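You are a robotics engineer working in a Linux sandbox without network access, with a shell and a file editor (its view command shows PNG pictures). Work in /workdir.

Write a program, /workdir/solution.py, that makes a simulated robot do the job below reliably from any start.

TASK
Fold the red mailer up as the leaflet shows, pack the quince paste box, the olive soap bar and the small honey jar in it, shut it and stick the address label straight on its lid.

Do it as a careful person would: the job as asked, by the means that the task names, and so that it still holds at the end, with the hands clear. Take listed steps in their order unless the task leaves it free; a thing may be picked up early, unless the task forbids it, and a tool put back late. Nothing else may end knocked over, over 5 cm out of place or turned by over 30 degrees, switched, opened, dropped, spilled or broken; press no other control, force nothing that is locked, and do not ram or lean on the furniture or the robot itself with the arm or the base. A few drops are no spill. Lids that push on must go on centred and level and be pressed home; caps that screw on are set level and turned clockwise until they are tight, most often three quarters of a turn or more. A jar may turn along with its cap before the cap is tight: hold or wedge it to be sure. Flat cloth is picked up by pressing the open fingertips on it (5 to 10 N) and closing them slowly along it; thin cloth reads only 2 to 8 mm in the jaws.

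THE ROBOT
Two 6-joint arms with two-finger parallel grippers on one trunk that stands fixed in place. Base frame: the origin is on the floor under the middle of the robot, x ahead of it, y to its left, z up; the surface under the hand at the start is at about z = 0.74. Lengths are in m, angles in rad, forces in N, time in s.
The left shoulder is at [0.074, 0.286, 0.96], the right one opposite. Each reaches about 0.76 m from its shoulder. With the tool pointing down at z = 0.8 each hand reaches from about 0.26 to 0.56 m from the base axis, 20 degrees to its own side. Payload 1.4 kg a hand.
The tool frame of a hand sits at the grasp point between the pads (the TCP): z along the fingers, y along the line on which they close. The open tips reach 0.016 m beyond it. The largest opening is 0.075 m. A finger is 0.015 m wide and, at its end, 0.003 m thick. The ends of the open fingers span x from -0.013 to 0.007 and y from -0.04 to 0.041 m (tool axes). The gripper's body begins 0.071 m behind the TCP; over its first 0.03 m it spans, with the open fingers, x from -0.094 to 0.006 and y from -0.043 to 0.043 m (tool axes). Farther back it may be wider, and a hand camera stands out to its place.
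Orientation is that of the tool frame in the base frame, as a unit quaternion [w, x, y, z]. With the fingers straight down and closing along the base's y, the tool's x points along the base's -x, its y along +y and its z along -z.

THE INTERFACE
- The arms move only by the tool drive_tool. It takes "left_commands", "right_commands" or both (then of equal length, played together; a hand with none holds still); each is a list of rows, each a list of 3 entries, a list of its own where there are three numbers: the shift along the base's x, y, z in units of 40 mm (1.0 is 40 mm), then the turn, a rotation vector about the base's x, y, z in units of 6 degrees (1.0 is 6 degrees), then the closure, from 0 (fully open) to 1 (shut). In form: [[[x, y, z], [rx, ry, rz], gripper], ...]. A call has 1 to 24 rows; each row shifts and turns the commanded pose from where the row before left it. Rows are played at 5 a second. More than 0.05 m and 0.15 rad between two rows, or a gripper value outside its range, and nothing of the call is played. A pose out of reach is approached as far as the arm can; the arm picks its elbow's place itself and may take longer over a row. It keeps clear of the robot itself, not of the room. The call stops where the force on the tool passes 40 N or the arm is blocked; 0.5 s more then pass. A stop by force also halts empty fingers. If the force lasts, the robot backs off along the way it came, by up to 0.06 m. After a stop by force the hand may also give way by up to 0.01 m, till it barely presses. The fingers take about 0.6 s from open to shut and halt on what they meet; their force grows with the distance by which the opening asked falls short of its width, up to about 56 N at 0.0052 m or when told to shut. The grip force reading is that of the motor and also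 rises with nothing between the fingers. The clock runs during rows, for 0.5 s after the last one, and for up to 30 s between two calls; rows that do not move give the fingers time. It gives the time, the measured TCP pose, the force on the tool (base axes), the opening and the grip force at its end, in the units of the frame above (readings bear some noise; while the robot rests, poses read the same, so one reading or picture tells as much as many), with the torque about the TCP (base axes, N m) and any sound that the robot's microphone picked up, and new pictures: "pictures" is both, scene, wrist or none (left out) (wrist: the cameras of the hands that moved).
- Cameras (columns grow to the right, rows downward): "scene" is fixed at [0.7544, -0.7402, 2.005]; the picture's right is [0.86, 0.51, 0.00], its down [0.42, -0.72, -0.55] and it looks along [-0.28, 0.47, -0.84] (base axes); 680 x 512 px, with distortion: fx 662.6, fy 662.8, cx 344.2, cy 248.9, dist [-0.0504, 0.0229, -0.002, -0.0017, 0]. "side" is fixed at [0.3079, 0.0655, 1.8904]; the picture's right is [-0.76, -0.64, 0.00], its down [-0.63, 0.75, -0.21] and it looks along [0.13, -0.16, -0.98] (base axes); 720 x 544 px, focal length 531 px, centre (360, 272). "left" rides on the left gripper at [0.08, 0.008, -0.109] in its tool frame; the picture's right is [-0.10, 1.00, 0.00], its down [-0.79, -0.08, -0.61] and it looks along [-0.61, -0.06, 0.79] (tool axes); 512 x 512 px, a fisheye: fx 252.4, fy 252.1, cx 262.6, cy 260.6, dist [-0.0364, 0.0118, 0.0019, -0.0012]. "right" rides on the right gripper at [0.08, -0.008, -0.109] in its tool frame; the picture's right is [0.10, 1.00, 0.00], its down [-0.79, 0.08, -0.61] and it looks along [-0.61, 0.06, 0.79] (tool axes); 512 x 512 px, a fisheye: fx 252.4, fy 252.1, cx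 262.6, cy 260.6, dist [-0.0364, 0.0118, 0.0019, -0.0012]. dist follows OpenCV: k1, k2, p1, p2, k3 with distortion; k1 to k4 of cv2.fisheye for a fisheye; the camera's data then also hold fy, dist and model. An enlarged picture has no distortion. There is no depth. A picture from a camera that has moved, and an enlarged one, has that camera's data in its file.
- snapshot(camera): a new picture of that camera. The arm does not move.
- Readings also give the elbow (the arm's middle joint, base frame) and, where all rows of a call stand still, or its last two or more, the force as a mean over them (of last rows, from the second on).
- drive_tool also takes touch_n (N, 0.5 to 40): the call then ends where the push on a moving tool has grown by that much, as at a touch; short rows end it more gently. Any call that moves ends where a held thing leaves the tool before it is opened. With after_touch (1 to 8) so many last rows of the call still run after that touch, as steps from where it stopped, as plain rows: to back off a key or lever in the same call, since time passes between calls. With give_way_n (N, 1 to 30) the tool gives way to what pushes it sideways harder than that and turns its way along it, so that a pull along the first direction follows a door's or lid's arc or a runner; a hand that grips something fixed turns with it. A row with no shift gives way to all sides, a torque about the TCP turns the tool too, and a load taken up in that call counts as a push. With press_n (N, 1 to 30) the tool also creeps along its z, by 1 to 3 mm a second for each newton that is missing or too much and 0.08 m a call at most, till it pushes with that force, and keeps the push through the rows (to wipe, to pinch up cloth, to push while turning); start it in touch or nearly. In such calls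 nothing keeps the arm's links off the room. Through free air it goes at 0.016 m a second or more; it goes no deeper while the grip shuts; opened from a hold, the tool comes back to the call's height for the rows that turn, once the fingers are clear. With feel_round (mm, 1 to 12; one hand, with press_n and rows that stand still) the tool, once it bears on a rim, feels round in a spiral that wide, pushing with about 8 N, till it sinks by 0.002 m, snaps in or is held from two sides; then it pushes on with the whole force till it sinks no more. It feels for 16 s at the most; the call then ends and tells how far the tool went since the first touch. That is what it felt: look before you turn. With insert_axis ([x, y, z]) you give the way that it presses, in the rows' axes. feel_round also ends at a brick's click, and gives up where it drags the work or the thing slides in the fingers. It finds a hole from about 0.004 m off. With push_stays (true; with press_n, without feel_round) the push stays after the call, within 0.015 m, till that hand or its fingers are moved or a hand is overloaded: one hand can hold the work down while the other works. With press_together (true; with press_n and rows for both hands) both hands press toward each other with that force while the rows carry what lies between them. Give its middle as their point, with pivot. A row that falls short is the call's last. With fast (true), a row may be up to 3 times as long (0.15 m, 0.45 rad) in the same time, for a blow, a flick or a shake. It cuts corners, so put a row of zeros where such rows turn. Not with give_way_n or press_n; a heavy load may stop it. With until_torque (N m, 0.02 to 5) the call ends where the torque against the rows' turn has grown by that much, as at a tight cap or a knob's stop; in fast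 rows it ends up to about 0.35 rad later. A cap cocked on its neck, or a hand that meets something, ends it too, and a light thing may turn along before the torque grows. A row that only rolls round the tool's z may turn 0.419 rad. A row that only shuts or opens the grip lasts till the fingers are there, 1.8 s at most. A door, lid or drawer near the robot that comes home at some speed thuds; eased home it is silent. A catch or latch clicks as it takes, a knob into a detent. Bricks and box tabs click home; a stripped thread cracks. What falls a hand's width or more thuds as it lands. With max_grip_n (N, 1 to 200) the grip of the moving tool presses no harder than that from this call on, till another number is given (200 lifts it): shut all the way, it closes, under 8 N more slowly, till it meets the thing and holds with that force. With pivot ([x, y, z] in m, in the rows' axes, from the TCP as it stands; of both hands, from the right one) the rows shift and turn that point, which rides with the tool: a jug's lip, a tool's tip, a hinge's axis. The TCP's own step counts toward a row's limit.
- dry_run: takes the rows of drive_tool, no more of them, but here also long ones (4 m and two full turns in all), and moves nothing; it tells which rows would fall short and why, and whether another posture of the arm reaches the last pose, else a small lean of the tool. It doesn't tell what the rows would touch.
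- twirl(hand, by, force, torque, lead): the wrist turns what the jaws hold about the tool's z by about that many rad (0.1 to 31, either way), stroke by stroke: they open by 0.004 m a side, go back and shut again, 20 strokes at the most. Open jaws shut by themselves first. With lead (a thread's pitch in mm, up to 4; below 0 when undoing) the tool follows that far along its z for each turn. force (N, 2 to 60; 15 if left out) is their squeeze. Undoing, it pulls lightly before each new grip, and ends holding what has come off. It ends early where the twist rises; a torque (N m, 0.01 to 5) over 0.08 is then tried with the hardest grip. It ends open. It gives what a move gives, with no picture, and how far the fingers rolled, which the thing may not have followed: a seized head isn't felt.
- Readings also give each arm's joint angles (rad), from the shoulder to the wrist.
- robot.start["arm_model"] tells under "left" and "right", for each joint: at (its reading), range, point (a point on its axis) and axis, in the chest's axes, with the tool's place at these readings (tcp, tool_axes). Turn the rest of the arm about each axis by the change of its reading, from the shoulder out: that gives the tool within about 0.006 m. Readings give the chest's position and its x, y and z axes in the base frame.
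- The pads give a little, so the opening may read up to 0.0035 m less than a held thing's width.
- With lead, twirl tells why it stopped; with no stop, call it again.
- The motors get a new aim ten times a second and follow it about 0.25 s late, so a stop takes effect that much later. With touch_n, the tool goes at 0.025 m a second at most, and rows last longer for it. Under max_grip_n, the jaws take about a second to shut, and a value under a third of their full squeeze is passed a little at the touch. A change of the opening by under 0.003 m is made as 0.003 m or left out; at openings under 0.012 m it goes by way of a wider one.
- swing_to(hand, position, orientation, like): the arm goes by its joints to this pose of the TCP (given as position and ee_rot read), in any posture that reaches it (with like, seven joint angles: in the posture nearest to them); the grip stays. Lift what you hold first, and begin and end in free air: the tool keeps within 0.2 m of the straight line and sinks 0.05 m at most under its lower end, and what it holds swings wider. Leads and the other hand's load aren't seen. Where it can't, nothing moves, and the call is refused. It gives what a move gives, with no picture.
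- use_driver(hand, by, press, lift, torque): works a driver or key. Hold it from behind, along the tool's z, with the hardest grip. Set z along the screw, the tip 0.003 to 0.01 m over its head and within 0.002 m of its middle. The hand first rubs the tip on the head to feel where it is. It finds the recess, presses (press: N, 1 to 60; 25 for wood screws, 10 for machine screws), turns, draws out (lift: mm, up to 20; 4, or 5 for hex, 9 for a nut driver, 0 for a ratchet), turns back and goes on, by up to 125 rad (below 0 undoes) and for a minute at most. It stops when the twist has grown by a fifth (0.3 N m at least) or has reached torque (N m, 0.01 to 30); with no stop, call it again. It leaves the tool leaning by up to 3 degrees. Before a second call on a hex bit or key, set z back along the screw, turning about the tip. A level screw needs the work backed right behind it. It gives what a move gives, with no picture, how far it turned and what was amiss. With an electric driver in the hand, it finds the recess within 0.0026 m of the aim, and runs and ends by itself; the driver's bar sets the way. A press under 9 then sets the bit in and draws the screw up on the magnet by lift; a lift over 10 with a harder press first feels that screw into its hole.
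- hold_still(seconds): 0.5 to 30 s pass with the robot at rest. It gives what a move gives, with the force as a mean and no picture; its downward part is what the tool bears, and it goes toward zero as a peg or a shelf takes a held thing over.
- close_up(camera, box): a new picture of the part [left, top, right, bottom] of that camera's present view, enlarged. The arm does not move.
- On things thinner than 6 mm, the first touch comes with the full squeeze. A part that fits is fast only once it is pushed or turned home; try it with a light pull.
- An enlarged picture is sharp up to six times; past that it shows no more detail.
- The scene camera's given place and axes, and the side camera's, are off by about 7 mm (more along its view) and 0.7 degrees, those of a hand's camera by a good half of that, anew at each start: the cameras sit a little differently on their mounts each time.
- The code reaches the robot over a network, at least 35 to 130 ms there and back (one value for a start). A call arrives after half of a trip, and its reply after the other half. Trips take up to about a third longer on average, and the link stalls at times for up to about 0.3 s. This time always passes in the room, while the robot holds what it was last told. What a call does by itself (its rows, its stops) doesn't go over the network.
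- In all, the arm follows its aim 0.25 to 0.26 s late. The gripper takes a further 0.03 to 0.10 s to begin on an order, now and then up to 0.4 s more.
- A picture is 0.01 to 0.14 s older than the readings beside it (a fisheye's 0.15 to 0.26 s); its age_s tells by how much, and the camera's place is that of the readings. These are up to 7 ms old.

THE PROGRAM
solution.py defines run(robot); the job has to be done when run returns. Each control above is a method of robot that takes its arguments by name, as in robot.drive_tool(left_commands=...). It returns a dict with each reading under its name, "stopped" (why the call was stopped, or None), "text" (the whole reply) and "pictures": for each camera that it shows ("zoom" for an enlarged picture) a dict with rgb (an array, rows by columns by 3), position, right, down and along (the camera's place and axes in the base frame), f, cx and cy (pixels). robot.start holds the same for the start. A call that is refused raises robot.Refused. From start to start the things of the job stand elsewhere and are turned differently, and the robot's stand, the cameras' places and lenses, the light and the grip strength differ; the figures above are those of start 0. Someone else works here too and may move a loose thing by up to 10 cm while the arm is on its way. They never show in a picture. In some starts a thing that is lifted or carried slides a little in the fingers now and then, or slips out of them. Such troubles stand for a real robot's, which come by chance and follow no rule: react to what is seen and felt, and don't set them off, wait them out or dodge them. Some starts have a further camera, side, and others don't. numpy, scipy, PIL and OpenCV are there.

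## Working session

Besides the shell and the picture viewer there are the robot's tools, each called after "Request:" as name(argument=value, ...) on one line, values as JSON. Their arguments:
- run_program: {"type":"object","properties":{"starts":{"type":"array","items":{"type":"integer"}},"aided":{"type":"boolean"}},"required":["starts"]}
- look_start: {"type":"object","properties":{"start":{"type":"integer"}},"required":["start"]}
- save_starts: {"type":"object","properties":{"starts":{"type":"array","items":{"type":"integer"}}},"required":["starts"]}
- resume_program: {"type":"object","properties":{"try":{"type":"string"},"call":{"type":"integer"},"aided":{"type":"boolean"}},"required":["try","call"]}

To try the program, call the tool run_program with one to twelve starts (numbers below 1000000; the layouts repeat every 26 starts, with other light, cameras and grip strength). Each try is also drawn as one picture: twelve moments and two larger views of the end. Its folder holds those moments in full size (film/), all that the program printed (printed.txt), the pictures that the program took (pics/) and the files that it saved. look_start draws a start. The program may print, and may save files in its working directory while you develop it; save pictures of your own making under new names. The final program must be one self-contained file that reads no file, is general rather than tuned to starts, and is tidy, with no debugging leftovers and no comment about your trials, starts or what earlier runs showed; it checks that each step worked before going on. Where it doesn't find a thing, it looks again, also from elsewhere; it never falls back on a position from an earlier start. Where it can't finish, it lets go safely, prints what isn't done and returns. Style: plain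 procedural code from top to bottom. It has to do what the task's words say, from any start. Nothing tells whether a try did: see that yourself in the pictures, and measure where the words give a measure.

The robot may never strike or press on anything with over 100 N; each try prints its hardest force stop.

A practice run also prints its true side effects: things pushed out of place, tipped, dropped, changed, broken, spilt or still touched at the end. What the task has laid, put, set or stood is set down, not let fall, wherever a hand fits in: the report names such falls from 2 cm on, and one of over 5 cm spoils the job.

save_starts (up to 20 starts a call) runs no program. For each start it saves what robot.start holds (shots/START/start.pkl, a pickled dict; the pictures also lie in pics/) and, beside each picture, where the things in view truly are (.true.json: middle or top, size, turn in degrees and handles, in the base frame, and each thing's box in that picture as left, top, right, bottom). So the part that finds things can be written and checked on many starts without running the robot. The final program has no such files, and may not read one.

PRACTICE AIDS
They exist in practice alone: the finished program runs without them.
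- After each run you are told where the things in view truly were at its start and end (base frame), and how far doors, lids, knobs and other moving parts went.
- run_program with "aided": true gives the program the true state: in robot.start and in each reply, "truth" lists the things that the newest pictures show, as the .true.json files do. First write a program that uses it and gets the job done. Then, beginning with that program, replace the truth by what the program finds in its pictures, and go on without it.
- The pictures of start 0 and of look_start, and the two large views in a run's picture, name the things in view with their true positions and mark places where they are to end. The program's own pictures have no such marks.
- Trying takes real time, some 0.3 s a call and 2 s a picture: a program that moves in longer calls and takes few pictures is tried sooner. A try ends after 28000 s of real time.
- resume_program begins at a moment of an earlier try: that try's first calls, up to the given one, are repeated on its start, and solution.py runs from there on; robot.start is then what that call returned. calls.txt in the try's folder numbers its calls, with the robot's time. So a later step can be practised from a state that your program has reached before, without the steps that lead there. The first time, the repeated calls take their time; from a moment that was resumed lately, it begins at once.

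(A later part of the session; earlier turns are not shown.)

```bash
cd /workdir; cat src/d_goods.py src/f_shut.py src/h_run.py
```

```text
# ---------------------------------------------------------------- room on the table

# The room that each thing takes up about its place (mm): the label's is its own and its feeder's.
BLOCKS = {QUINCE: [((-35, -23, 0), (35, 23, 18))], SOAP: [((-33, -21, 0), (33, 21, 18))], JAR: [((-22, -22, 0), (22, 22, 38))],
          LABEL: [((-43, -30, 70), (0, 30, 78)), ((-19, -60, 0), (99, 60, 78))]}
# For each stage: where the mailer lies, the farthest it may move left, a disc (y, radius) and an oblong that must be clear.
ROOMS = dict(flat=((0.4, 0.0), 0.09, (0.055, 0.285), ((-0.03, -0.255), (0.125, 0.365))),
             ears=((0.465, 0.04), 0.12, (0, 0.25), ((-0.05, -0.275), (0.09, 0.295))),
             wall=((0.465, 0.04), 0.2, (0, 0), ((-0.05, -0.37), (0.09, 0))),
             shut=((0.425, 0.02), 0.06, (0, 0.2), ((-0.12, -0.23), (0.06, 0.25))))


def room_gap(stage, where, points):
    """How far points lie outside the room that a stage of the work needs."""
    (ahead, radius), (low, high) = ROOMS[stage][2:]
    local = points[:, :2] - where
    return min((np.linalg.norm(local - (0, ahead), axis=1) - radius).min(), np.maximum(low - local, local - high).max(1).min())


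def plan_stages():
    """Chooses for each stage where the mailer is to lie, clear of the label's feeder."""
    x, y, yaw = S['things'][LABEL]
    outline = np.vstack([along_outline(oblong(*(high - low)[:2]) + (low + high) / 2, 15)[0] for low, high in np.array(BLOCKS[LABEL])])
    outline = outline * MM @ about(Z, yaw).T + vec(x, y, 0)
    S['stages'] = {}
    for stage, (where, limit, *_) in ROOMS.items():
        where = vec(*where)
        while room_gap(stage, where, outline) < 0.02 and where[1] < limit:
            where[1] += 0.005
        S['stages'][stage] = where


def in_the_way(name, place, grown=0.0):
    return any(room_gap(stage, where, footprint(name, place, grown)) < 0.005 for stage, where in S['stages'].items())


def gap_to_others(name, points):
    """How near points come to the other things on the table."""
    gaps = [1.0]
    for other, (x, y, yaw) in S['things'].items():
        local = (points - vec(x, y, TABLE)) @ about(Z, yaw) / MM
        for low, high in BLOCKS[other] if other != name else ():
            gaps.append(np.linalg.norm(np.maximum(np.maximum(low - local, local - high), 0), axis=1).min() * MM)
    return min(gaps)


def hand_points(point):
    """Points on the fingers, the body and the camera of a hand at a way point."""
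    half, levels = 37.5 * (1 - point['grip']), vec(-71, -55, -40, 14)
    fingers = [(x, side * (half + np.interp(z, levels, (22, 20, 15, 3))), z) for z in range(-70, 15, 12)
               for x in np.linspace(np.interp(z, levels, (-100, -97, -60, -9)), 6, 4) for side in (-1, 1)]
    body = [(x, y, -71) for x in (-94, -44, 6) for y in (-60, 0, 60)]
    camera = [(x, y, z) for x in (62, 100) for y in (-22, 22) for z in (-100, -140)]
    return point['p'] + (np.array(fingers + body + camera) * MM - point['at']) @ point['R'].T


def ease(hand, name, *points):
    """The room (degrees or mm) that way points leave to the arm's joints and to things but this one; below 0: too little."""
    room = min(12, min(gap_to_others(name, hand_points(point)) for point in points) / MM - 7)
    for point in points:
        if room >= 0:
            room = min(room, margin(hand, point['p'], point['R'], point['at']) - 3)
    return room


# ---------------------------------------------------------------- finding and handling the goods

GOODS = {QUINCE: dict(slot=(-43, 4, 90), lean=32, opening=75, squeeze=8, reads=44),
         SOAP: dict(slot=(26, -19, 0), lean=10, opening=75, squeeze=8, reads=42),
         JAR: dict(slot=(37, 29, 90), lean=40, opening=62, squeeze=14, reads=36)}
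SURVEYS = (0.44, 0.33), (0.33, 0.38), (0.58, 0.3), (0.42, 0.05)


def top_of(name, place):
    return vec(place[0], place[1], TABLE + THINGS[name]['levels'][-1] * MM)


def look_at(hand, target, far):
    """A picture of a point, from about so far."""
    points = [gaze(target, down(azimuth(hand, target) + yaw, lean), far + more)
              for more in (0, 0.06, 0.12) for lean in (15, 0, 30, 45, -15, -30) for yaw in (0, -40, 40)]
    for point in points:
        if ease(hand, None, point) > 1:
            go_to({hand: point}, rest=2)
            return photograph(hand)
    return photograph(hand)


def find(name):
    """Looks for a thing where it was last seen, then all over its side of the table, and measures it from near by."""
    hand = THINGS[name]['hand']
    for survey in (None,) + SURVEYS * 2:
        place = S['things'].get(name)
        if survey:
            near = vec(survey[0], -survey[1] * OUT[hand], TABLE)
            place = seek(look_at(hand, near, 0.42), name, near, 0.3)
        for _ in range(2):
            if place is not None:
                before, place = place, seek(look_at(hand, top_of(name, place), 0.21), name, place, 0.12)
                if place is not None and np.linalg.norm((place - before)[:2]) < 0.03:
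                    S['things'][name] = place
                    return place
    raise Trouble(f'the {name} is not found')


def grasp_point(name, place, lean, height=0.0, opening=None):
    """The hand at a thing, or so many mm over it, with its back toward the place's bearing."""
    level = max(4, THINGS[name]['levels'][-1] - 24) + height
    p = vec(*(place[:2] - 0.003 * heading(place[2])), TABLE + level * MM)
    return way_point(p, down(place[2], lean), closure(GOODS[name]['opening'] if opening is None else opening), 0 * Z, corner(lean))


def grasp_ease(name, place, lean):
    return ease(THINGS[name]['hand'], name, grasp_point(name, place, lean), grasp_point(name, place, lean, 60))


def choose_grasp(name, place, leans):
    """The hand's bearing and lean for picking a thing up, or None."""
    if name == JAR:
        yaws = [(azimuth('right', top_of(name, place)) + skew, abs(skew) / 30) for skew in range(-105, 106, 15)]
    else:
        yaws = [(place[2] + end + skew, abs(skew) / 2) for end in (0, 180) for skew in (0, -10, 10, -20, 20)]
    options = [(grasp_ease(name, vec(*place[:2], yaw), lean), cost + lean / 30, yaw, lean) for yaw, cost in yaws for lean in leans]
    options = [(room - cost, yaw, lean) for room, cost, yaw, lean in options if room >= 0]
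    return max(options)[1:] if options else None


def holds(name):
    return abs(width(THINGS[name]['hand']) / MM - GOODS[name]['reads'] - 1.5) < 7


def pick_up(name, leans):
    """Lifts a thing a little. Returns the hand's lean, or None if no grasp with such a lean reaches it."""
    hand = THINGS[name]['hand']
    for _ in range(5):
        place = find(name)
        grasp = choose_grasp(name, place, leans)
        if grasp is None:
            return None
        yaw, lean = grasp
        go_to({hand: grasp_point(name, vec(*place[:2], yaw), lean, 60)}, rest=2)
        seen = seek(photograph(hand), name, place, 0.03)
        if seen is None or np.linalg.norm((seen - place)[:2]) > 0.012 or abs(wrap(seen[2] - place[2], 180)) > 8:
            continue
        at = lambda height, opening=None: grasp_point(name, vec(*seen[:2], yaw), lean, height, opening)
        follow({hand: [at(THINGS[name]['levels'][-1] * 0.4 + 20)]}, rest=0)
        settle(hand)
        follow({hand: [at(0)]}, speed=0.06)
        follow({hand: [at(0, 0)]}, rest=4, max_grip_n=GOODS[name]['squeeze'])
        if holds(name):
            follow({hand: [at(25, 0)]}, speed=0.08)
            if holds(name):
                return lean
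        follow({hand: [way_point(grip=at(0)['grip']), at(70)]}, max_grip_n=200)
    raise Trouble(f'the {name} cannot be picked up')


def set_down(name, place, lean, floor=0.0):
    """Lowers the held thing from close over a place, lets it go and lifts the hand off it."""
    hand = THINGS[name]['hand']
    at = lambda height, opening=0: grasp_point(name, place, lean, floor + height, opening)
    settle(hand)
    follow({hand: [at(0), {**at(0), 'push': -1.5 * Z}]}, speed=0.04, rest=2, carrying=True)
    opening = THINGS[name]['size'][1] + 11
    follow({hand: [at(0, opening)]}, rest=2, max_grip_n=200)
    follow({hand: [at(45, opening)]}, rest=0)


def choose_parking(name, lean):
    """A free place for the held thing, out of the way, where the grasp for packing reaches it."""
    hand, now = THINGS[name]['hand'], S['things'][name]
    nearest = min([0.375] + [place[0] for other, place in S['things'].items() if other != LABEL])
    places = [vec(x, -y * OUT[hand], yaw * OUT[hand]) for x in np.arange(nearest, 0.59, 0.025)
              for y in np.arange(0.3, 0.49 if hand == 'left' else 0.55, 0.02) for yaw in (0, -30, -60, 30)]
    places.sort(key=lambda place: np.linalg.norm((place - now)[:2]) + abs(place[2]) / 600)
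    for least in 6, 0:
        for place in places:
            if not in_the_way(name, place, 8) and gap_to_others(name, footprint(name, place)) > 0.035 and \
                    min(grasp_ease(name, place, lean), grasp_ease(name, place, GOODS[name]['lean'])) >= least:
                return place
    raise Trouble(f'there is no free place for the {name}')


def outward(hand, p, least=0.0):
    """The hand's attitude for touching a point, leaning out as far as the reach needs, and its lowest point then."""
    lean = np.clip((distance(hand, p) - 0.39) / 0.0042, least, 45)
    return down(azimuth(hand, p), lean), corner(lean)


def touch_down(p, press, at=TIP):
    """Way points that land a point of the hand softly and then press with it."""
    return [way_point(p + lift * Z, at=at) for lift in (0.02, 0.011, 0.005, 0)] + \
           [way_point(push=-share * press * Z, at=at) for share in ((0.2, 0.5, 1) if press > 5 else (1,))]


def press_on(hand, p, R, press, at=TIP, height=0.06):
    """Brings the shut fingers down on a point and keeps pressing."""
    travel(hand, p + height * Z, R, 1, at)
    move(hand, p + 0.02 * Z, at=at)
    settle(hand, within=0.002)
    follow({hand: touch_down(p, press, at)[1:]})


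def slide(hand, p, shift):
    """Presses on a flat thing at a point and draws it along; the fingers slip, so they go farther."""
    end = p + 1.4 * shift
    R, at = outward(hand, max(p, end, key=lambda point: distance(hand, point)))
    press_on(hand, p, R, 4, at)
    follow({hand: [way_point(push=2.2 * unit(shift) - 4 * Z, at=at), way_point(end, at=at)]}, speed=0.08)
    follow({hand: [way_point(tip(hand, at), push=0 * Z, at=at), way_point(tip(hand, at) + 0.06 * Z, at=at)]}, rest=0)


def park(name):
    """Moves a thing out of the way, to where it is easy to take."""
    hand = THINGS[name]['hand']
    lean = pick_up(name, (0, 15, 30, 45))
    start = top_of(name, S['things'][name])
    if lean is None:
        return slide(hand, start, 0.06 * unit(vec(0.4, -0.36 * OUT[hand], start[2]) - start))
    place = choose_parking(name, lean)
    between = np.linspace(vec(*start[:2], TABLE + 0.06), vec(*place[:2], TABLE + 0.06), 20)
    height = 25 if gap_to_others(name, between) > 0.1 or hand == 'left' else 100
    follow({hand: [way_point(tip(hand) + (height - 25) * MM * Z)]}, rest=0, carrying=True)
    follow({hand: route(hand, grasp_point(name, place, lean, height, 0)) + [grasp_point(name, place, lean, 20, 0)]}, rest=0,
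           carrying=True)
    set_down(name, place, lean)
    S['things'][name] = place


# ---------------------------------------------------------------- packing

def slot_of(name):
    x, y, yaw = GOODS[name]['slot']
    return vec(*spot(x, y)[:2], S['mailer'][2] + yaw)


def look_inside():
    """Notes which of the goods lie in the box."""
    travel('left', at_side('left', 120, -40, 170), held(0, 10), 0)
    go_to({'left': gaze(spot(0, -20), held(0, 10), 0.28)}, rest=2)
    view = photograph('left')
    stow('left')
    S['packed'] = [name for name in GOODS if name not in S['things'] and seek(view, name, slot_of(name), 0.04, 3) is not None]


def pack(name):
    """Carries a thing in from the side, under the height of the lid, and sets it down in its slot."""
    hand, (x, y, _) = THINGS[name]['hand'], GOODS[name]['slot']
    lean = pick_up(name, [GOODS[name]['lean']])
    if lean is None:
        park(name)
        return stow(hand)
    over = lambda p, height, opening=0: grasp_point(name, vec(*p[:2], slot_of(name)[2]), lean, height, opening)
    gate, rim = at_side(hand, 225, -35, 0), spot(x, min(y, 0) - 10)
    follow({hand: [way_point(tip(hand) + 0.075 * Z)]}, rest=0, carrying=True)
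    follow({hand: route(hand, over(gate, 105)) + [over(rim, 105)]}, speed=0.15, rest=0, carrying=True)
    if not holds(name):
        raise Balked(f'the {name} has slipped')
    del S['things'][name]
    follow({hand: [over(slot_of(name), 63), over(slot_of(name), 33)]}, speed=0.08, rest=0, carrying=True)
    set_down(name, slot_of(name), lean, 3)
    follow({hand: [over(rim, 105, 55), over(gate, 105, 55)]}, speed=0.15, rest=0)
    observe()
    look_inside()


# ---------------------------------------------------------------- shutting the lid
# gape is the lid's angle from shut.

HINGE = vec(0, 62.5, 64.5)


def gape():
    return 180 - angle('back') - angle('lid')


def lid_axes(gape):
    """The way along the lid from its hinge, and its inner normal."""
    return vec(0, *heading(180 - gape)), vec(0, *heading(270 - gape))


def wing_axes(gape, wing, up, out):
    """A point of a wing, so far from the lid's hinge and from its own crease; the ways along and out from the crease; its normal."""
    (along, inner), (c, s) = lid_axes(gape), heading(wing)
    return HINGE + 87 * X + up * along + out * (c * X + s * inner), along, c * X + s * inner, c * inner - s * X


def on_rim(hand, s, z, press=0.0):
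    return way_point(at_side(hand, s, -28, z), mirrored(hand, 0, 18, 55), closure(40), -press * Z, corner(18) + OUT[hand] * 0.02 * Y)


def let_go_of_rim():
    hand, S['holder'] = S['holder'], None
    if hand:
        follow({hand: [on_rim(hand, 83, 61), on_rim(hand, 100, 85), on_rim(hand, 170, 110)]}, speed=0.15, rest=0)
        stow(hand)


def hold_rim(hand):
    """Holds the box down with the open jaws astride a side wall."""
    if S['holder'] != hand:
        if S['holder']:
            let_go_of_rim()
            observe()
        go_to({hand: on_rim(hand, 150, 110)})
        follow({hand: [on_rim(hand, 90, 95), on_rim(hand, 86, 66), on_rim(hand, 82, 60), on_rim(hand, 82, 60, 16)]}, speed=0.1)
        S['holder'] = hand
        observe({'lid': angle('lid')})


def on_wing(hand, gape, wing, opening, back=0.0, moment=0.0):
    """The jaws on both faces of a wing, or drawn back from there."""
    p, along, out, normal = wing_axes(gape, wing, 82, 38)
    axis = heading(50) @ (along, out)
    R = tool_axes(side_way(hand, -axis), side_way(hand, normal))
    R = R @ about(Z, 180 * (R[:, 0] @ side_way(hand, out) < 0))
    return way_point(at_side(hand, *p + back * axis), R, closure(opening), 0 * Z,
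                     twist=moment * cross(side_way(hand, out), side_way(hand, normal)))


def pinch(hand, open_point, shut_point):
    follow({hand: [open_point]}, speed=0.1)
    follow({hand: [shut_point]}, rest=3)
    if not 0.001 < width(hand) < 0.007:
        raise Balked('the flap is not in the fingers')


def crease_wing(hand):
    hold_rim(OTHER[hand])
    now = gape(), angle(hand + ' wing')
    go_to({hand: on_wing(hand, *now, 55, 50)})
    pinch(hand, on_wing(hand, *now, 55), on_wing(hand, *now, 0))
    follow({hand: [on_wing(hand, 88, wing, 0, 0, 0.2) for wing in (15, 30, 50, 70, 90, 110, 122, 130) if wing > now[1]]},
           speed=0.18, rest=15)
    follow({hand: [on_wing(hand, 88, wing, 0) for wing in (110, 90, 74)]}, speed=0.18, rest=0)
    follow({hand: [on_wing(hand, 88, 72, 30), on_wing(hand, 88, 70, 30, 50), on_wing(hand, 88, 55, 30, 70)]}, speed=0.15, rest=0)
    observe({hand + ' wing': 72, 'lid': -5})


def on_tuck(gape, tuck, opening, back=0.0, moment=0.0, press=0.0):
    """The right hand's jaws on both faces of the tuck flap, or drawn back from there."""
    out, normal = lid_axes(gape - tuck)
    axis = heading(38) @ (out, X)
    R = tool_axes(way(*-axis), way(*normal))
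    R = R @ about(Z, 180 * (R[:, 0] @ way(*heading(-52) @ (out, X)) > 0))
    return way_point(spot(*HINGE + 119.7 * lid_axes(gape)[0] + 36 * out + 15 * X + back * axis), R, closure(opening), -press * Z,
                     twist=moment * way(1, 0))


def crease_tuck():
    """Bends the tuck flap far over, then brings the lid forward by it."""
    hold_rim('left')
    now = gape(), angle('tuck')
    go_to({'right': on_tuck(*now, 55, 50)})
    pinch('right', on_tuck(*now, 55), on_tuck(*now, 0))
    follow({'right': [on_tuck(gape, tuck, 0, moment=0.25) for gape, tuck in ((98, 25), (101, 45), (105, 68), (110, 90), (116, 110))
                      if tuck > now[1]]}, speed=0.15, rest=15)
    follow({'right': [on_tuck(100, 80, 0), on_tuck(88, 62, 0)]}, speed=0.15, rest=0)
    let_go_of_rim()
    follow({'right': [on_tuck(78, 60, 0, press=2), on_tuck(66, 58, 0, press=4)]}, rest=12)
    follow({'right': [on_tuck(77, 60, 0), on_tuck(78, 60, 40), on_tuck(78, 60, 40, 70)]}, speed=0.15, rest=0)
    stow('right')
    observe({'tuck': 60, 'lid': 7})


def astride_wing(hand, gape, wing, push=0.0, press=0.0, off=0.0, up=0.0):
    """The open jaws astride the edge between lid and wing: one finger on the lid, the other on the wing."""
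    (c, s), (u, v) = heading(np.interp(gape, (25, 80), (10, 60))), heading(np.interp(gape, (40, 80), (44, 55)))
    (p, along, _, normal), inner = wing_axes(gape, wing, 85, 39 * v), lid_axes(gape)[1]
    R = tool_axes(side_way(hand, -c * (v * X - u * inner) - s * along), side_way(hand, u * X + v * inner))
    R = R @ about(Z, 180 * (R[:, 0] @ side_way(hand, along) < 0))
    return way_point(at_side(hand, *p - 1.5 * normal + off * X - up * inner), R, closure(40), side_way(hand, press * inner - push * X),
                     TIP + np.sign(R[:, 1] @ side_way(hand, X)) * 0.02 * Y)


def enter_wings():
    """Both hands squeeze the wings in and bring the lid down till they are well inside the side walls."""
    both = lambda *steps: {hand: [astride_wing(hand, *step) for step in steps] for hand in HANDS}
    start = gape()
    go_to({hand: astride_wing(hand, start, 74, off=45, up=8) for hand in HANDS})
    follow(both((start, 74, 0, 0, 8, 8), (start, 74, 0, 0.3, 2)), speed=0.08)
    follow(both((start, 96, 2.5, 0.5)), speed=0.06, rest=3)
    follow(both(*[(gape, 96, 2.5, 1.5) for gape in np.linspace(start, 45, 4)[1:]]), speed=0.06, rest=3)
    follow(both((35, 96, 2.5, 2), (24, 94, 2.5, 2.5)), speed=0.06, rest=3)
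    follow(both((24, 90, 0, 2.5)), rest=25)
    follow(both((35, 90, 0, 0, 5, 5), (40, 90, 0, 0, 45, 40)), speed=0.1, rest=0)
    S['mailer'][:2] += way(0, -0.02)[:2]
    stow(*HANDS)
    observe({'lid': 38, 'left wing': 87, 'right wing': 87})


def behind_box(y=70, z=52, push=0.0, x=10):
    return way_point(spot(x, y, z), held(180, 50, 5), 1, way(0, -push), corner(38))


def astride_tuck(gape, tuck, out, opening, off=0.0, push=0.0, x=-8):
    """One finger on the tuck flap, pushing toward the lid's hinge, the other over the lid."""
    along, normal = lid_axes(gape - tuck)
    p = HINGE + 119.7 * lid_axes(gape)[0] + out * along - (2 + off) * normal + x * X
    return way_point(spot(*p), held(0, 28, 30), closure(opening), way(*push * unit(HINGE + x * X - p)), corner(28) - opening / 2 * MM * Y)


def on_lid(gape, opening, roll, press=0.0, up=0.0):
    along, inner = lid_axes(gape)
    return way_point(spot(*HINGE + 92 * along - (1.5 + up) * inner - 8 * X), held(0, 28, roll), closure(opening), way(*press * inner),
                     corner(28) + opening / 2 * MM * Y)


def shut_lid():
    """With the right hand behind the box, the left steers the tuck flap in behind the front wall and presses the lid home."""
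    start, tuck, lag = gape(), angle('tuck'), 0 * Z
    go_to({'right': behind_box(100, 100, x=150)})
    follow({'right': [behind_box(90, 70), behind_box(80), behind_box(71)]}, speed=0.1)
    go_to({'left': astride_tuck(start, tuck, 36, 48, 40, x=-140)})
    follow({'left': [astride_tuck(start, tuck, 36, 48, 35), astride_tuck(start, tuck, 36, 48, 8)]})
    stop, origin = behind_box(), S['mailer'][:2].copy()
    for *shape, push in ((start - 4, 66, 37, 48, 0.5), (43, 78, 37, 46, 1.5), (40, 90, 36, 44, 2.5), (38, 101, 35, 41, 3),
                         (35, 111, 33, 38, 3.5), (33, 114, 32, 36, 3.5), (26, 114, 32, 36, 3.5), (20, 113, 32, 36, 3.5),
                         (16, 112, 32, 36, 3.5)):
        point = astride_tuck(*shape, push=push)
        follow({'left': [{**point, 'p': point['p'] + lag}], 'right': [{**stop, 'push': way(0, -push)}]}, speed=0.06)
        lag = np.clip(lag - 0.7 * (tip('left', point['at']) - point['p']), -0.02, 0.02)
        S['mailer'][:2] = origin + (tip('right', stop['at']) - stop['p']) @ way(0, 1) * way(0, 1)[:2]
    follow({'left': [on_lid(16, 40, 20, 2), on_lid(15, 52, 3, 2.5)], 'right': [behind_box(), behind_box(85)]}, speed=0.06)
    follow({'left': [on_lid(8, 60, 3, 4)], 'right': [behind_box(95, 90)]}, speed=0.06)
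    follow({'left': [on_lid(0, 70, 3, 6), on_lid(0, 70, 3, 14)]}, speed=0.06, rest=25)
    follow({'left': [on_lid(0, 70, 3), on_lid(0, 70, 3, 0, 70)], 'right': [behind_box(100, 130, x=100)]}, speed=0.1, rest=0)
    stow(*HANDS)
    observe({'lid': 90, 'tuck': 88})


# ---------------------------------------------------------------- the job

def clear_the_table():
    for name in THINGS:
        find(name)
        stand_by(THINGS[name]['hand'])
    plan_stages()
    for name in GOODS:
        persist(f'the {name} stays in the way', lambda: not in_the_way(name, S['things'][name]), park, name)
        stow(THINGS[name]['hand'])
    observe()


def raise_walls():
    persist('the blank does not come to lie ready', blank_ready, move_blank, tries=16)
    persist('the back wall does not stand', lambda: angle('back') > 80, raise_back_wall)
    persist('the front wall does not stand', lambda: angle('front') > 80, raise_front_wall)


def turn_in_ears():
    persist('the mailer does not turn round', lambda: lies_at('ears'), carry, 'ears')
    for hand in HANDS:
        persist(f'the {hand} flap does not come off the table', lambda: angle(hand + ' inner') > 7, bend_inner_wall, hand)
    for hand in 'right', 'left':
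        persist(f'the {hand} ears do not stay in', lambda: ears_in(hand), fold_ears, hand)


def lock_sides():
    for hand in HANDS:
        persist(f'the {hand} wall does not lock', lambda: hand in S['locked'], fold_side, hand, tries=2)
        stage = 'wall' if hand == 'left' else 'shut'
        persist('the box does not come to its place', lambda: lies_at(stage), carry, stage)


def pack_goods():
    for name in GOODS:
        persist(f'the {name} is not in the box', lambda: name in S['packed'], pack, name, tries=6)


def shut_box():
    for hand in HANDS:
        persist(f'the {hand} wing does not stay bent', lambda: angle(hand + ' wing') > 55, crease_wing, hand)
    persist('the tuck flap does not stay bent', lambda: angle('tuck') > 45, crease_tuck)
    persist('the wings do not go in', lambda: gape() < 62, enter_wings)
    persist('the lid does not shut', lambda: gape() < 5, shut_lid)
```

```bash
cd /workdir; cat src/b_vision.py src/c_flat.py
```

```text
# ---------------------------------------------------------------- the mailer's shape
# The mailer's frame has x to its right and y toward its lid. Its state is x, y, yaw and the angle of every crease.

def both_sides(half):
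    return half + [(-x, y) for x, y in half[::-1]]


def panel_table():
    """For each panel its parent, a point of its crease, the way out from there and its outline (mm, lying flat)."""
    table = {'base': ('base', (0, 0), (0, 1), both_sides([(98.3, -61.5), (98.3, 61.5)])),
             'front': ('base', (0, -61.5), (0, -1), both_sides([(95.3, -124.4), (95.3, -61.5)])),
             'back': ('base', (0, 61.5), (0, 1), both_sides([(95.3, 61.5), (95.3, 124.6)])),
             'lid': ('back', (0, 124.6), (0, 1), both_sides([(87.3, 124.6), (87.3, 244.3)])),
             'tuck': ('lid', (0, 244.3), (0, 1), both_sides([(82, 244.3), (82, 280), (76.1, 294.1), (62, 300)]))}
    ear = [(95.3, 66), (147.5, 66), (151.5, 70), (151.5, 106.5), (127.6, 119.7), (95.3, 122)]
    wing = [(87.3, 127), (96, 128.8), (116, 142.7), (130, 160.3), (140.3, 177.5), (140.3, 218.2), (87.3, 237)]
    parts = {'front ear': ('front', 95.3, [(x, -y) for x, y in ear]), 'back ear': ('back', 95.3, ear),
             'wing': ('lid', 87.3, wing),
             'outer': ('base', 98.3, [(98.3, -62.4), (161.3, -62.4), (161.3, 62.4), (98.3, 62.4)]),
             'top': ('outer', 161.3, [(161.3, -58.4), (168, -58.4), (168, 58.4), (161.3, 58.4)]),
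             'inner': ('top', 168, [(168, -58.4), (228.3, -55), (228.3, 55), (168, 58.4)])}
    for side, sign in OUT.items():
        for name, (parent, crease, outline) in parts.items():
            table[f'{side} {name}'] = (f'{side} {parent}' if parent in parts else parent, (sign * crease, 0), (sign, 0),
                                       [(sign * x, y) for x, y in outline])
    return table


def along_outline(outline, step, inset=0.0):
    """Points along a convex outline, and the outward normal at each."""
    points, normals = [], []
    for a, b in zip(outline, np.roll(outline, -1, 0)):
        length = np.linalg.norm(b - a)
        normal = cross(unit(b - a), Z)
        for s in np.arange(inset, length - inset, step):
            points.append(a + s * (b - a) / length)
            normals.append(normal * np.sign(normal @ (a - outline.mean(0))))
    return np.array(points).reshape(-1, 3), np.array(normals).reshape(-1, 3)


def within(panel, points):
    """How far flat points lie inside a panel."""
    corners, normals = SIDES[panel]
    return ((corners * normals).sum(1) - points @ normals.T).min(-1)


def edge_table():
    """Points on the panels' edges: their panel, place, outward normal, and whether the card is cut there."""
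    parts = [along_outline(outline, 0.006, 0.004) for outline in OUTLINE]
    owner = np.concatenate([[i] * len(part[0]) for i, part in enumerate(parts)])
    points, normals = (np.vstack(column) for column in zip(*parts))
    cut = np.all([within(i, points + 0.0007 * normals) < 0 for i in range(len(NAMES))], 0)
    x, y = np.abs(points[:, 0]) / MM, points[:, 1] / MM
    plain = ~((x > 225) & (np.abs(np.abs(y) - 32.5) < 13)) & ~((x < 13) & (y < -120))
    return owner[plain], points[plain], normals[plain], cut[plain]


PANELS = panel_table()
NAMES = list(PANELS)
SLOT = {name: 2 + i for i, name in enumerate(NAMES) if i}
PARENT = [NAMES.index(panel[0]) for panel in PANELS.values()]
CREASE = [vec(*panel[1], 1.5) * MM for panel in PANELS.values()]
CREASE_AXIS = [cross(vec(*panel[2], 0), Z) for panel in PANELS.values()]
OUTLINE = [np.array([(x, y, 1.5) for x, y in panel[3]]) * MM for panel in PANELS.values()]
SIDES = [along_outline(outline, 1.0) for outline in OUTLINE]
RIM = [along_outline(outline, 0.03)[0] for outline in OUTLINE]
EDGES = edge_table()


def panel_frames(state):
    R, t = [about(Z, state[2])], [vec(state[0], state[1], TABLE)]
    for i in range(1, len(NAMES)):
        fold = about(CREASE_AXIS[i], state[2 + i])
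        t.append(t[PARENT[i]] + R[PARENT[i]] @ (CREASE[i] - fold @ CREASE[i]))
        R.append(R[PARENT[i]] @ fold)
    return np.array(R), np.array(t)


def mailer_outlines(state):
    return [rim @ R.T + t for rim, R, t in zip(RIM, *panel_frames(state))]


# ---------------------------------------------------------------- pictures

def project(view, points):
    """Pixels at which a view shows points of the base frame."""
    x, y, z = np.moveaxis((points - view['p']) @ view['R'], -1, 0)
    k = view['dist']
    if view['fisheye']:
        r = np.hypot(x, y) + 1e-12
        t = np.minimum(np.arctan2(r, z), 1.5)
        scale = t * (1 + t ** 2 * (k[0] + t ** 2 * (k[1] + t ** 2 * (k[2] + t ** 2 * k[3])))) / r
        a, b = x * scale, y * scale
    else:
        a, b = x / np.maximum(z, 0.05), y / np.maximum(z, 0.05)
        r2 = np.minimum(a * a + b * b, 1.5)
        scale = 1 + r2 * (k[0] + r2 * (k[1] + r2 * k[4]))
        a, b = (a * scale + 2 * k[2] * a * b + k[3] * (r2 + 2 * a * a),
                b * scale + k[2] * (r2 + 2 * b * b) + 2 * k[3] * a * b)
    return np.stack([view['f'] * a + view['cx'], view['fy'] * b + view['cy']], -1)


def sample(image, pixels, outside=0.0):
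    return map_coordinates(image, [pixels[..., 1], pixels[..., 0]], order=1, cval=outside)


def new_view(picture):
    """A picture with its camera, and what in it is red card and what may hide the card."""
    rgb = cv2.GaussianBlur(picture['rgb'].astype('f4'), (0, 0), 0.6)
    light = rgb.mean(-1)
    red = (rgb[..., 0] - 2 * rgb[..., 1] + rgb[..., 2]) / (3 * light + 30)
    grey = np.ptp(rgb, axis=-1) < 0.33 * rgb.max(-1) + 3
    card = np.where(grey, -0.15, np.clip((red - 0.21) / 0.08, -1, 1)).astype('f4')
    return dict(rgb=rgb, red=red, hand=(grey & (light < 100)).astype('f4'), card=card,
                p=np.array(picture['position']), R=nearest_rotation(np.array([picture[k] for k in ('right', 'down', 'along')]).T),
                f=picture['f'], fy=picture.get('fy', picture['f']), cx=picture['cx'], cy=picture['cy'],
                dist=picture.get('dist', np.zeros(5)), fisheye=picture.get('model') == 'fisheye')


def camera_pose(view, errors):
    """Where a hand camera really was, given the errors of its arm and of its mount."""
    p, R = true_chain(S[view['arm']], view['q'], view['way'], errors)[:2]
    return p + R @ (view['mount'][0] + errors[12:15]), R @ turn(errors[15:18]) @ view['mount'][1]


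def photograph(camera):
    view = new_view(S['robot'].snapshot(camera=camera)['pictures'][camera])
    if camera in HANDS:
        p, R = chain(S[camera], joints(camera))[:2]
        view.update(arm=camera, q=joints(camera), way=S[camera]['way'].copy(), mount=(R.T @ (view['p'] - p), R.T @ view['R']))
        view['p'], view['R'] = camera_pose(view, S[camera]['errors'])
    return view


def cover(view, outlines, layer):
    """Sum of a layer of the picture over what the outlines cover."""
    pixels = np.round(project(view, np.vstack(outlines)) * 16).astype(np.int32)
    mask = np.zeros(layer.shape, np.uint8)
    for polygon in np.split(pixels, np.cumsum([len(outline) for outline in outlines])[:-1]):
        cv2.fillPoly(mask, [polygon], 1, shift=4)
    return cv2.mean(layer, mask)[0] * cv2.countNonZero(mask)


def climb(score, start, steps, rounds=4):
    """Pattern search for the best score; the steps halve each round."""
    best, value = np.array(start, float), score(np.array(start, float))
    for size in 0.5 ** np.arange(rounds):
        for _ in range(12):
            before = value
            for step in np.diag(steps)[np.nonzero(steps)] * size:
                for trial in best + step, best - step:
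                    new = score(trial)
                    if new > value:
                        best, value = trial, new
                        break
            if value == before:
                break
    return best, value


def outline_score(views):
    return lambda state: sum(cover(view, mailer_outlines(state), view['card']) for view in views)


def strikes(eye, points, frames, skip):
    """The least share of the way from the eye to each point at which the line of sight meets a panel."""
    least = np.full(len(points), np.inf)
    for i, (R, t) in enumerate(zip(*frames)):
        start, ray = (eye - t) @ R, (points - eye) @ R
        for level in 0.0003, 0.0027:
            share = (level - start[2]) / (ray[:, 2] + 1e-12)
            met = (within(i, start + share[:, None] * ray) > 0) & (share > 0) & (skip != i)
            least = np.where(met, np.minimum(least, share), least)
    return least


def seen_edges(view, frames):
    """Points where this view has to show red card ending: their panel, place and the way out of the red."""
    owner, points, normals, cut = EDGES
    R, t = frames[0][owner], frames[1][owner]
    points, normals = np.einsum('nij,nj->ni', R, points) + t, np.einsum('nij,nj->ni', R, normals)
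    ray = points - view['p']
    pixel = np.linalg.norm(ray, axis=1, keepdims=True) / view['f']
    ray = ray / (pixel * view['f'])
    facing = -(ray * R[:, :, 2]).sum(1, keepdims=True)
    out = cross(cross(normals, R[:, :, 2]), ray)
    out *= np.sign((out * normals).sum(1, keepdims=True)) / np.linalg.norm(out, axis=1, keepdims=True)
    points = points + 0.0015 * np.where(cut[:, None], np.sign(facing) * R[:, :, 2], out)
    free = np.isinf(strikes(view['p'], points + 2 * pixel * out, frames, owner))
    rim = cut & (-(ray * normals).sum(1) * 0.003 > 1.1 * pixel[:, 0])
    rim &= strikes(view['p'], points + 0.7 * pixel * out, frames, owner) > 0.995
    keep = (free | rim) & (np.abs(facing[:, 0]) > 0.12)
    return owner[keep], points[keep], out[keep]


def find_edges(view, layer, points, out, span):
    """Looks across predicted edges for the drop of a layer: offsets in pixels, their gradients, and what was found."""
    at = project(view, points)
    slopes = np.stack([project(view, points + 1e-4 * axis) - at for axis in np.eye(3)], -1) / 1e-4
    tangent = np.einsum('nij,nj->ni', slopes, cross(out, points - view['p']))
    normal = tangent[:, ::-1] * (1, -1) / np.linalg.norm(tangent, axis=1, keepdims=True)
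    normal *= np.sign(np.einsum('ni,nij,nj->n', normal, slopes, out))[:, None]
    steps = np.arange(-span - 2.5, span + 2.6, 0.5)
    line = at[:, None] + steps[:, None] * normal[:, None]
    level, hidden = sample(layer, line), sample(view['hand'], line, 1.0)
    drop = (level[:, 2:-6] - level[:, 6:-2]) * (level[:, 2:-6] > 0.2)
    merit = np.minimum(drop, 0.25) * np.exp(-0.5 * (steps[4:-4] / span) ** 2) + 0.3 * drop
    i, k = np.arange(len(at)), 1 + merit[:, 1:-1].argmax(1)
    for _ in range(2):
        k = np.clip(k + (drop[i, k + 1] > drop[i, k]) - (drop[i, k - 1] > drop[i, k]).astype(int), 1, drop.shape[1] - 2)
    before, peak, after = drop[i, k - 1], drop[i, k], drop[i, k + 1]
    offset = steps[k + 4] + np.clip(0.25 * (before - after) / np.minimum(before - 2 * peak + after, -1e-6), -0.5, 0.5)
    shown = sample(view['hand'], at[:, None] + vec(-1.5, 2.5)[:, None] * normal[:, None], 1.0).max(1) < 0.5
    return offset, np.einsum('ni,nij->nj', normal, slopes), (peak > 0.05) & (hidden[i, k + 8] < 0.5), shown


def fit_mailer(views, state, spread, spans=(8, 5, 3, 2, 2), slack=(0.001, 0.005)):
    """Fits the mailer's state, and the cameras' poses within their slack, to the edges of the red card."""
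    spread = np.r_[spread, np.tile(np.repeat(slack, 3), len(views))]
    change, size = np.zeros(len(spread)), len(state)
    for span in spans:
        now = state + change[:size]
        frames = R, t = panel_frames(now)
        rows, offsets, found, shown, owners, moved = [], [], [], [], [], []
        for n, view in enumerate(views):
            own = slice(size + 6 * n, size + 6 * n + 6)
            view = {**view, 'p': view['p'] + change[own][:3], 'R': turn(change[own][3:]) @ view['R']}
            owner, points, out = seen_edges(view, frames)
            offset, slope, good, clear = find_edges(view, view['red'], points, out, span)
            J = np.zeros((len(points), len(spread)))
            J[:, :2], J[:, 2] = slope[:, :2], np.radians(cross(points - t[0], slope)[:, 2])
            J[:, own] = -np.hstack([slope, cross(points - view['p'], slope)])
            carrier = owner.copy()
            for i in range(len(NAMES) - 1, 0, -1):
                J[:, 2 + i] = (carrier == i) * np.radians(cross(points - R[i] @ CREASE[i] - t[i], slope) @ R[i] @ CREASE_AXIS[i])
                carrier[carrier == i] = PARENT[i]
            for store, item in zip((rows, offsets, found, shown, owners, moved), (J, offset, good, clear, owner, view)):
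                store.append(item)
        J, offset, found, shown, owner = (np.concatenate(part) for part in (rows, offsets, found, shown, owners))
        J, scale, step = J * spread, max(0.6, span / 4), np.zeros(len(spread))
        for _ in range(5):
            weight = 0.25 * found / (scale ** 2 + (offset - J @ step) ** 2)
            information = J.T @ (J * weight[:, None]) + np.eye(len(spread))
            step = np.linalg.solve(information, J.T @ (weight * offset) - change / (spread + 1e-12))
        change += step * spread
    fits = found & (np.abs(offset - J @ step) < 1.2)
    return dict(state=state + change[:size], views=moved, fitting=int(fits.sum()), share=fits.sum() / max(1, (fits | shown).sum()),
                doubt=np.linalg.inv(information) * np.outer(spread, spread),
                panels={name: (int(fits[owner == i].sum()), int((fits | shown)[owner == i].sum())) for i, name in enumerate(NAMES)})


def search_blank(views):
    """The flat blank's state from its outline, wherever on the table it lies."""
    score, flat = outline_score(views), np.zeros(len(NAMES) - 1)
    places = [vec(x, y) for x in np.arange(0.26, 0.7, 0.07) for y in np.arange(-0.35, 0.4, 0.07)]
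    blot = lambda c: [vec(*c, TABLE) + 0.13 * vec(*heading(a), 0) for a in range(0, 360, 30)]
    middle = max(places, key=lambda c: sum(cover(view, [np.array(blot(c))], view['card']) for view in views))
    steps = np.r_[0.03, 0.03, 8, flat]
    starts = [climb(score, np.r_[middle - 0.055 * heading(yaw + 90), yaw, flat], steps, 1) for yaw in range(0, 360, 20)]
    starts.sort(key=lambda start: -start[1])
    return max((climb(score, start[0], steps / 2) for start in starts[:3]), key=lambda result: result[1])[0]


# ---------------------------------------------------------------- finding the goods and the label
# A thing's place is x, y and the bearing of its long side. A tint is log(red / green) and log(green / blue), less the table's.

QUINCE, SOAP, JAR, LABEL = 'quince paste box', 'olive soap bar', 'small honey jar', 'address label'
THINGS = {QUINCE: dict(hand='left', size=(70, 45), levels=(0, 6, 12, 18), tint=(0.08, 0.26)),
          SOAP: dict(hand='left', size=(65, 42), levels=(0, 6, 12, 18), tint=(-0.35, 0.02)),
          JAR: dict(hand='right', size=(41, 41), levels=(32, 38), tint=(-0.12, 0.26)),
          LABEL: dict(hand='right', size=(85, 60), levels=(75,), tint=(-0.3, -0.35))}
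TINTS = [(0, 0), (0.7, -0.25), (-0.3, -0.35)]


def oblong(length, breadth):
    corners = np.array([(1, 1, 0), (0, 1, 0), (-1, 1, 0), (-1, 0, 0), (-1, -1, 0), (0, -1, 0), (1, -1, 0), (1, 0, 0)])
    return corners * vec(length, breadth, 0) / 2


def circle(radius):
    return np.array([radius * vec(*heading(a), 0) for a in range(0, 360, 20)])


def footprint(name, place, grown=0.0):
    length, breadth = (np.array(THINGS[name]['size']) + 2 * grown) * MM
    outline = circle(length / 2) if name == JAR else oblong(length, breadth)
    return outline @ about(Z, place[2]).T + vec(place[0], place[1], TABLE)


def likeness(view, name, near):
    """For each pixel how much it looks like this thing, from -1 to 1; print on it is filled in."""
    logs = np.log(view['rgb'] + 6)
    tint, light = logs[..., :2] - logs[..., 1:], view['rgb'].mean(-1)
    ground = np.stack(np.meshgrid(np.arange(0.34, 0.68, 0.015), np.arange(-0.5, 0.5, 0.015), TABLE), -1).reshape(-1, 3)
    pixels = project(view, ground[np.argsort(np.linalg.norm(ground - near, axis=1))])
    pixels = pixels[sample(view['card'], pixels) < -0.9][:400]
    if len(pixels) < 20:
        return -np.ones_like(light)
    tint = tint - [np.median(sample(tint[..., i], pixels)) for i in (0, 1)]
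    own = THINGS[name]['tint']
    others = np.min([np.linalg.norm(tint - other, axis=-1) for other in TINTS if other != own], 0)
    layer = np.clip((others - np.linalg.norm(tint - own, axis=-1)) / 0.12, -1, 1)
    if name == LABEL:
        layer = np.minimum(layer, np.clip((light / np.median(sample(light, pixels)) - 1.1) / 0.4, -1, 1))
    size = 2 * int(0.005 * view['f'] / np.linalg.norm(near - view['p'])) + 1
    return cv2.morphologyEx(layer.astype('f4'), cv2.MORPH_CLOSE, cv2.getStructuringElement(cv2.MORPH_ELLIPSE, (size, size)))


def seek(view, name, near, radius, floor=0.0):
    """The place of a thing within a radius of a point, or None if this view does not show it there."""
    levels = (np.array(THINGS[name]['levels']) + floor) * MM
    near = vec(near[0], near[1], TABLE + levels[-1])
    layer = likeness(view, name, near)
    steps = np.arange(-radius - 0.06, radius + 0.06, 0.004)
    grid = near + np.stack(np.meshgrid(steps, steps, 0), -1)[:, :, 0]
    plan = sample(layer, project(view, grid), -1.0)
    size = THINGS[name]['size'][1] // 10 * 2 + 1
    contrast = cv2.blur(plan, (size, size)) - cv2.blur(plan, (3 * size, 3 * size))
    contrast[(np.linalg.norm(grid - near, axis=-1) > radius) | (grid[..., 0] > 0.76) | (grid[..., 0] < 0.17)] = -9
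    solid = lambda place, grown=0.0: [footprint(name, place, grown) + level * Z for level in levels]
    score, ones = lambda place: cover(view, solid(place), layer), np.ones_like(layer)
    for _ in range(3):
        peak = grid[np.unravel_index(contrast.argmax(), contrast.shape)]
        starts = [vec(*peak[:2], yaw) for yaw in ((0,) if name == JAR else (0, 45, 90, 135))]
        place, value = max((climb(score, start, vec(0.006, 0.006, 12 * (name != JAR)), 5) for start in starts),
                           key=lambda result: result[1])
        area, wide = cover(view, solid(place), ones), solid(place, 14)
        around = (cover(view, wide, layer) - value) / max(1, cover(view, wide, ones) - area)
        if area > 80 and value > 0.55 * area and around < -0.25:
            return vec(*place[:2], wrap(place[2], 180))
        contrast[np.linalg.norm(grid - peak, axis=-1) < 0.04] = -9
    return None


def sharpen(view, layer, outline_of, start, steps):
    """Fits a flat outline to the border of a layer, to a fraction of a pixel. Returns it with its contrast."""
    def contrast(values):
        points, normals = outline_of(values)
        gap = 1.2 * np.linalg.norm(points - view['p'], axis=1, keepdims=True) / view['f'] * normals
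        return (sample(layer, project(view, points - gap)) - sample(layer, project(view, points + gap))).mean() / 2
    return climb(contrast, start, steps, 5)


# ---------------------------------------------------------------- learning the arms' errors from the flat blank

MIDDLE = vec(0, 55, 0)
JOINT_NOISE = vec(1, 1, 1, 2.5, 2.5, 2.5) * 1e-3


def box_frame(x, y, yaw):
    return about(Z, yaw), vec(x, y, TABLE)


def spot(x, y, z=0.0):
    """A point of the mailer's frame (mm) in the base frame."""
    B, origin = box_frame(*S['mailer'][:3])
    return origin + B @ vec(x, y, z) * MM


def way(x, y, z=0.0):
    return about(Z, S['mailer'][2]) @ vec(x, y, z)


def held(yaw=0.0, lean=0.0, roll=0.0):
    return down(S['mailer'][2] + yaw, lean, roll)


def gaze(target, R, far):
    """The way point from which the hand's camera sees a target from so far, clear of the fingers."""
    return way_point(target - R @ (far * unit(vec(-0.15, 0, 1)) + EYE - TIP), R, 0)


def viewpoints(hand, target, count):
    """Safe poses from which the hand sees the target, as unlike each other as can be, in a short order."""
    points, angles = [], []
    for yaw in azimuth(hand, target) + vec(-80, -40, 0, 40, 80):
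        for lean, roll, far in [(l, r, f) for l in (0, 20, 40) for r in (-40, 0, 40) for f in (0.28, 0.36)]:
            point = gaze(target, down(yaw, lean, roll), far)
            if point['p'][2] > 0.87 and 0.25 < point['p'][0] < 0.58 and margin(hand, point['p'], point['R']) > 10:
                q = reach(hand, point['p'], point['R'])
                if clearance(hand, q) > 0.08:
                    points.append(point)
                    angles.append(q)
    if len(points) < count:
        raise Trouble('the blank cannot be seen from enough sides')
    gaps = np.linalg.norm(np.array(angles)[:, None] - angles, axis=2)
    chosen = [gaps.sum(1).argmin()]
    while len(chosen) < count:
        chosen.append(gaps[chosen].min(0).argmax())
    tour = chosen[:1]
    while len(tour) < count:
        tour.append(min(set(chosen) - set(tour), key=lambda i: gaps[tour[-1], i]))
    return [points[i] for i in tour]


def sighting(view):
    """Where a hand's camera stood relative to the flat blank, or None if it did not see it well."""
    steps = np.r_[0.02, 0.02, 4, np.zeros(len(NAMES) - 1)]
    state = climb(outline_score([view]), S['mailer'], steps)[0]
    fit = fit_mailer([view], state, 0 * state, (14, 9, 5, 3, 2, 2), (0.02, 0.1))
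    if fit['fitting'] < 110 or fit['share'] < 0.75:
        return None
    B, origin = box_frame(*state[:3])
    real = fit['views'][0]
    points, axes = chain(S[view['arm']], view['q'])[2:]
    sway = np.vstack([cross(axes, view['p'] - points).T, axes.T]) * JOINT_NOISE
    doubt = fit['doubt'][-6:, -6:] + sway @ sway.T + np.diag([0.0004] * 3 + [0.001] * 3) ** 2
    return dict({key: view[key] for key in ('arm', 'q', 'way', 'mount')}, p=B.T @ (real['p'] - origin), R=B.T @ real['R'],
                weight=np.linalg.inv(np.linalg.cholesky(doubt)))


def fit_errors(rounds):
    """Fits both arms' errors and the blank's place in each round of sightings. Returns the misfit of the last round."""
    def misfits(v):
        parts = []
        for sightings, place in zip(rounds, v[36:].reshape(-1, 3)):
            B, origin = box_frame(*place)
            for seen in sightings:
                p, R = camera_pose(seen, v[18 * HANDS.index(seen['arm']):][:18])
                parts.append(seen['weight'] @ np.r_[p - origin - B @ seen['p'], turn_of(R @ (B @ seen['R']).T)])
        return np.r_[(v[:36] - np.tile(USUAL_ERRORS, 2)) / np.tile(ERROR_SPREAD, 2), np.ravel(parts)]

    start = np.r_[S['left']['errors'], S['right']['errors'], np.ravel(S['places'] + [S['mailer'][:3]])]
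    scale = np.r_[ERROR_SPREAD, ERROR_SPREAD, [0.01, 0.01, 1] * len(rounds)]
    result = least_squares(misfits, start, x_scale=scale, max_nfev=8)
    result = least_squares(misfits, result.x, x_scale=scale, loss='soft_l1', f_scale=2.5, max_nfev=8)
    return result.x, np.sqrt((result.fun[-6 * len(rounds[-1]):].reshape(-1, 6) ** 2).mean(1))


def stand_by(*hands):
    go_to({hand: way_point(vec(0.27, -0.42 * OUT[hand], 0.97), down(-30 * OUT[hand]), 0) for hand in hands})


def find_blank():
    """Looks for the flat blank with one camera after another."""
    for camera in 'scene', 'left', 'right':
        if camera in HANDS:
            go_to({camera: gaze(vec(0.43, -0.05 * OUT[camera], TABLE), down(40 * OUT[camera], 25), 0.45)}, rest=2)
        view = photograph(camera)
        if camera in HANDS:
            stand_by(camera)
        state = search_blank([view])
        fit = fit_mailer([view], state, 0 * state, (12, 8, 5, 3, 2, 2), (0.02, 0.05))
        if fit['fitting'] > 100 and fit['share'] > 0.7:
            S['mailer'] = state
            return
    raise Trouble('the flat mailer is not found')


def calibrate(count):
    """Photographs the flat blank from many poses of both hands, and learns from that where the hands really are."""
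    for _ in range(3):
        stand_by(*HANDS)
        find_blank()
        sightings = []
        for hand in HANDS:
            for point in viewpoints(hand, spot(*MIDDLE), count):
                go_to({hand: point}, rest=2)
                sightings.append(sighting(photograph(hand)))
            stand_by(hand)
        sightings = [seen for seen in sightings if seen]
        if min(sum(seen['arm'] == hand for seen in sightings) for hand in HANDS) < count - 2:
            continue
        fitted, misfit = fit_errors(S['rounds'] + [sightings])
        if (misfit > 2.5).sum() > 1:
            continue
        S['rounds'].append(sightings)
        S['places'] = list(fitted[36:].reshape(-1, 3))
        S['mailer'][:3] = fitted[-3:]
        for hand, errors in zip(HANDS, fitted[:36].reshape(2, 18)):
            S[hand]['errors'] = errors
            S[hand]['goal'] = true_chain(S[hand], S[hand]['aim'])[:2]
        return
    raise Trouble('the arms could not be calibrated on the blank')


def begin(robot):
    S.clear()
    S.update(robot=robot, reading=robot.start, rounds=[], places=[], things={}, holder=None, locked=[], packed=[], spin=0.0)
    for hand in HANDS:
        S[hand] = new_arm(robot.start, hand)
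```

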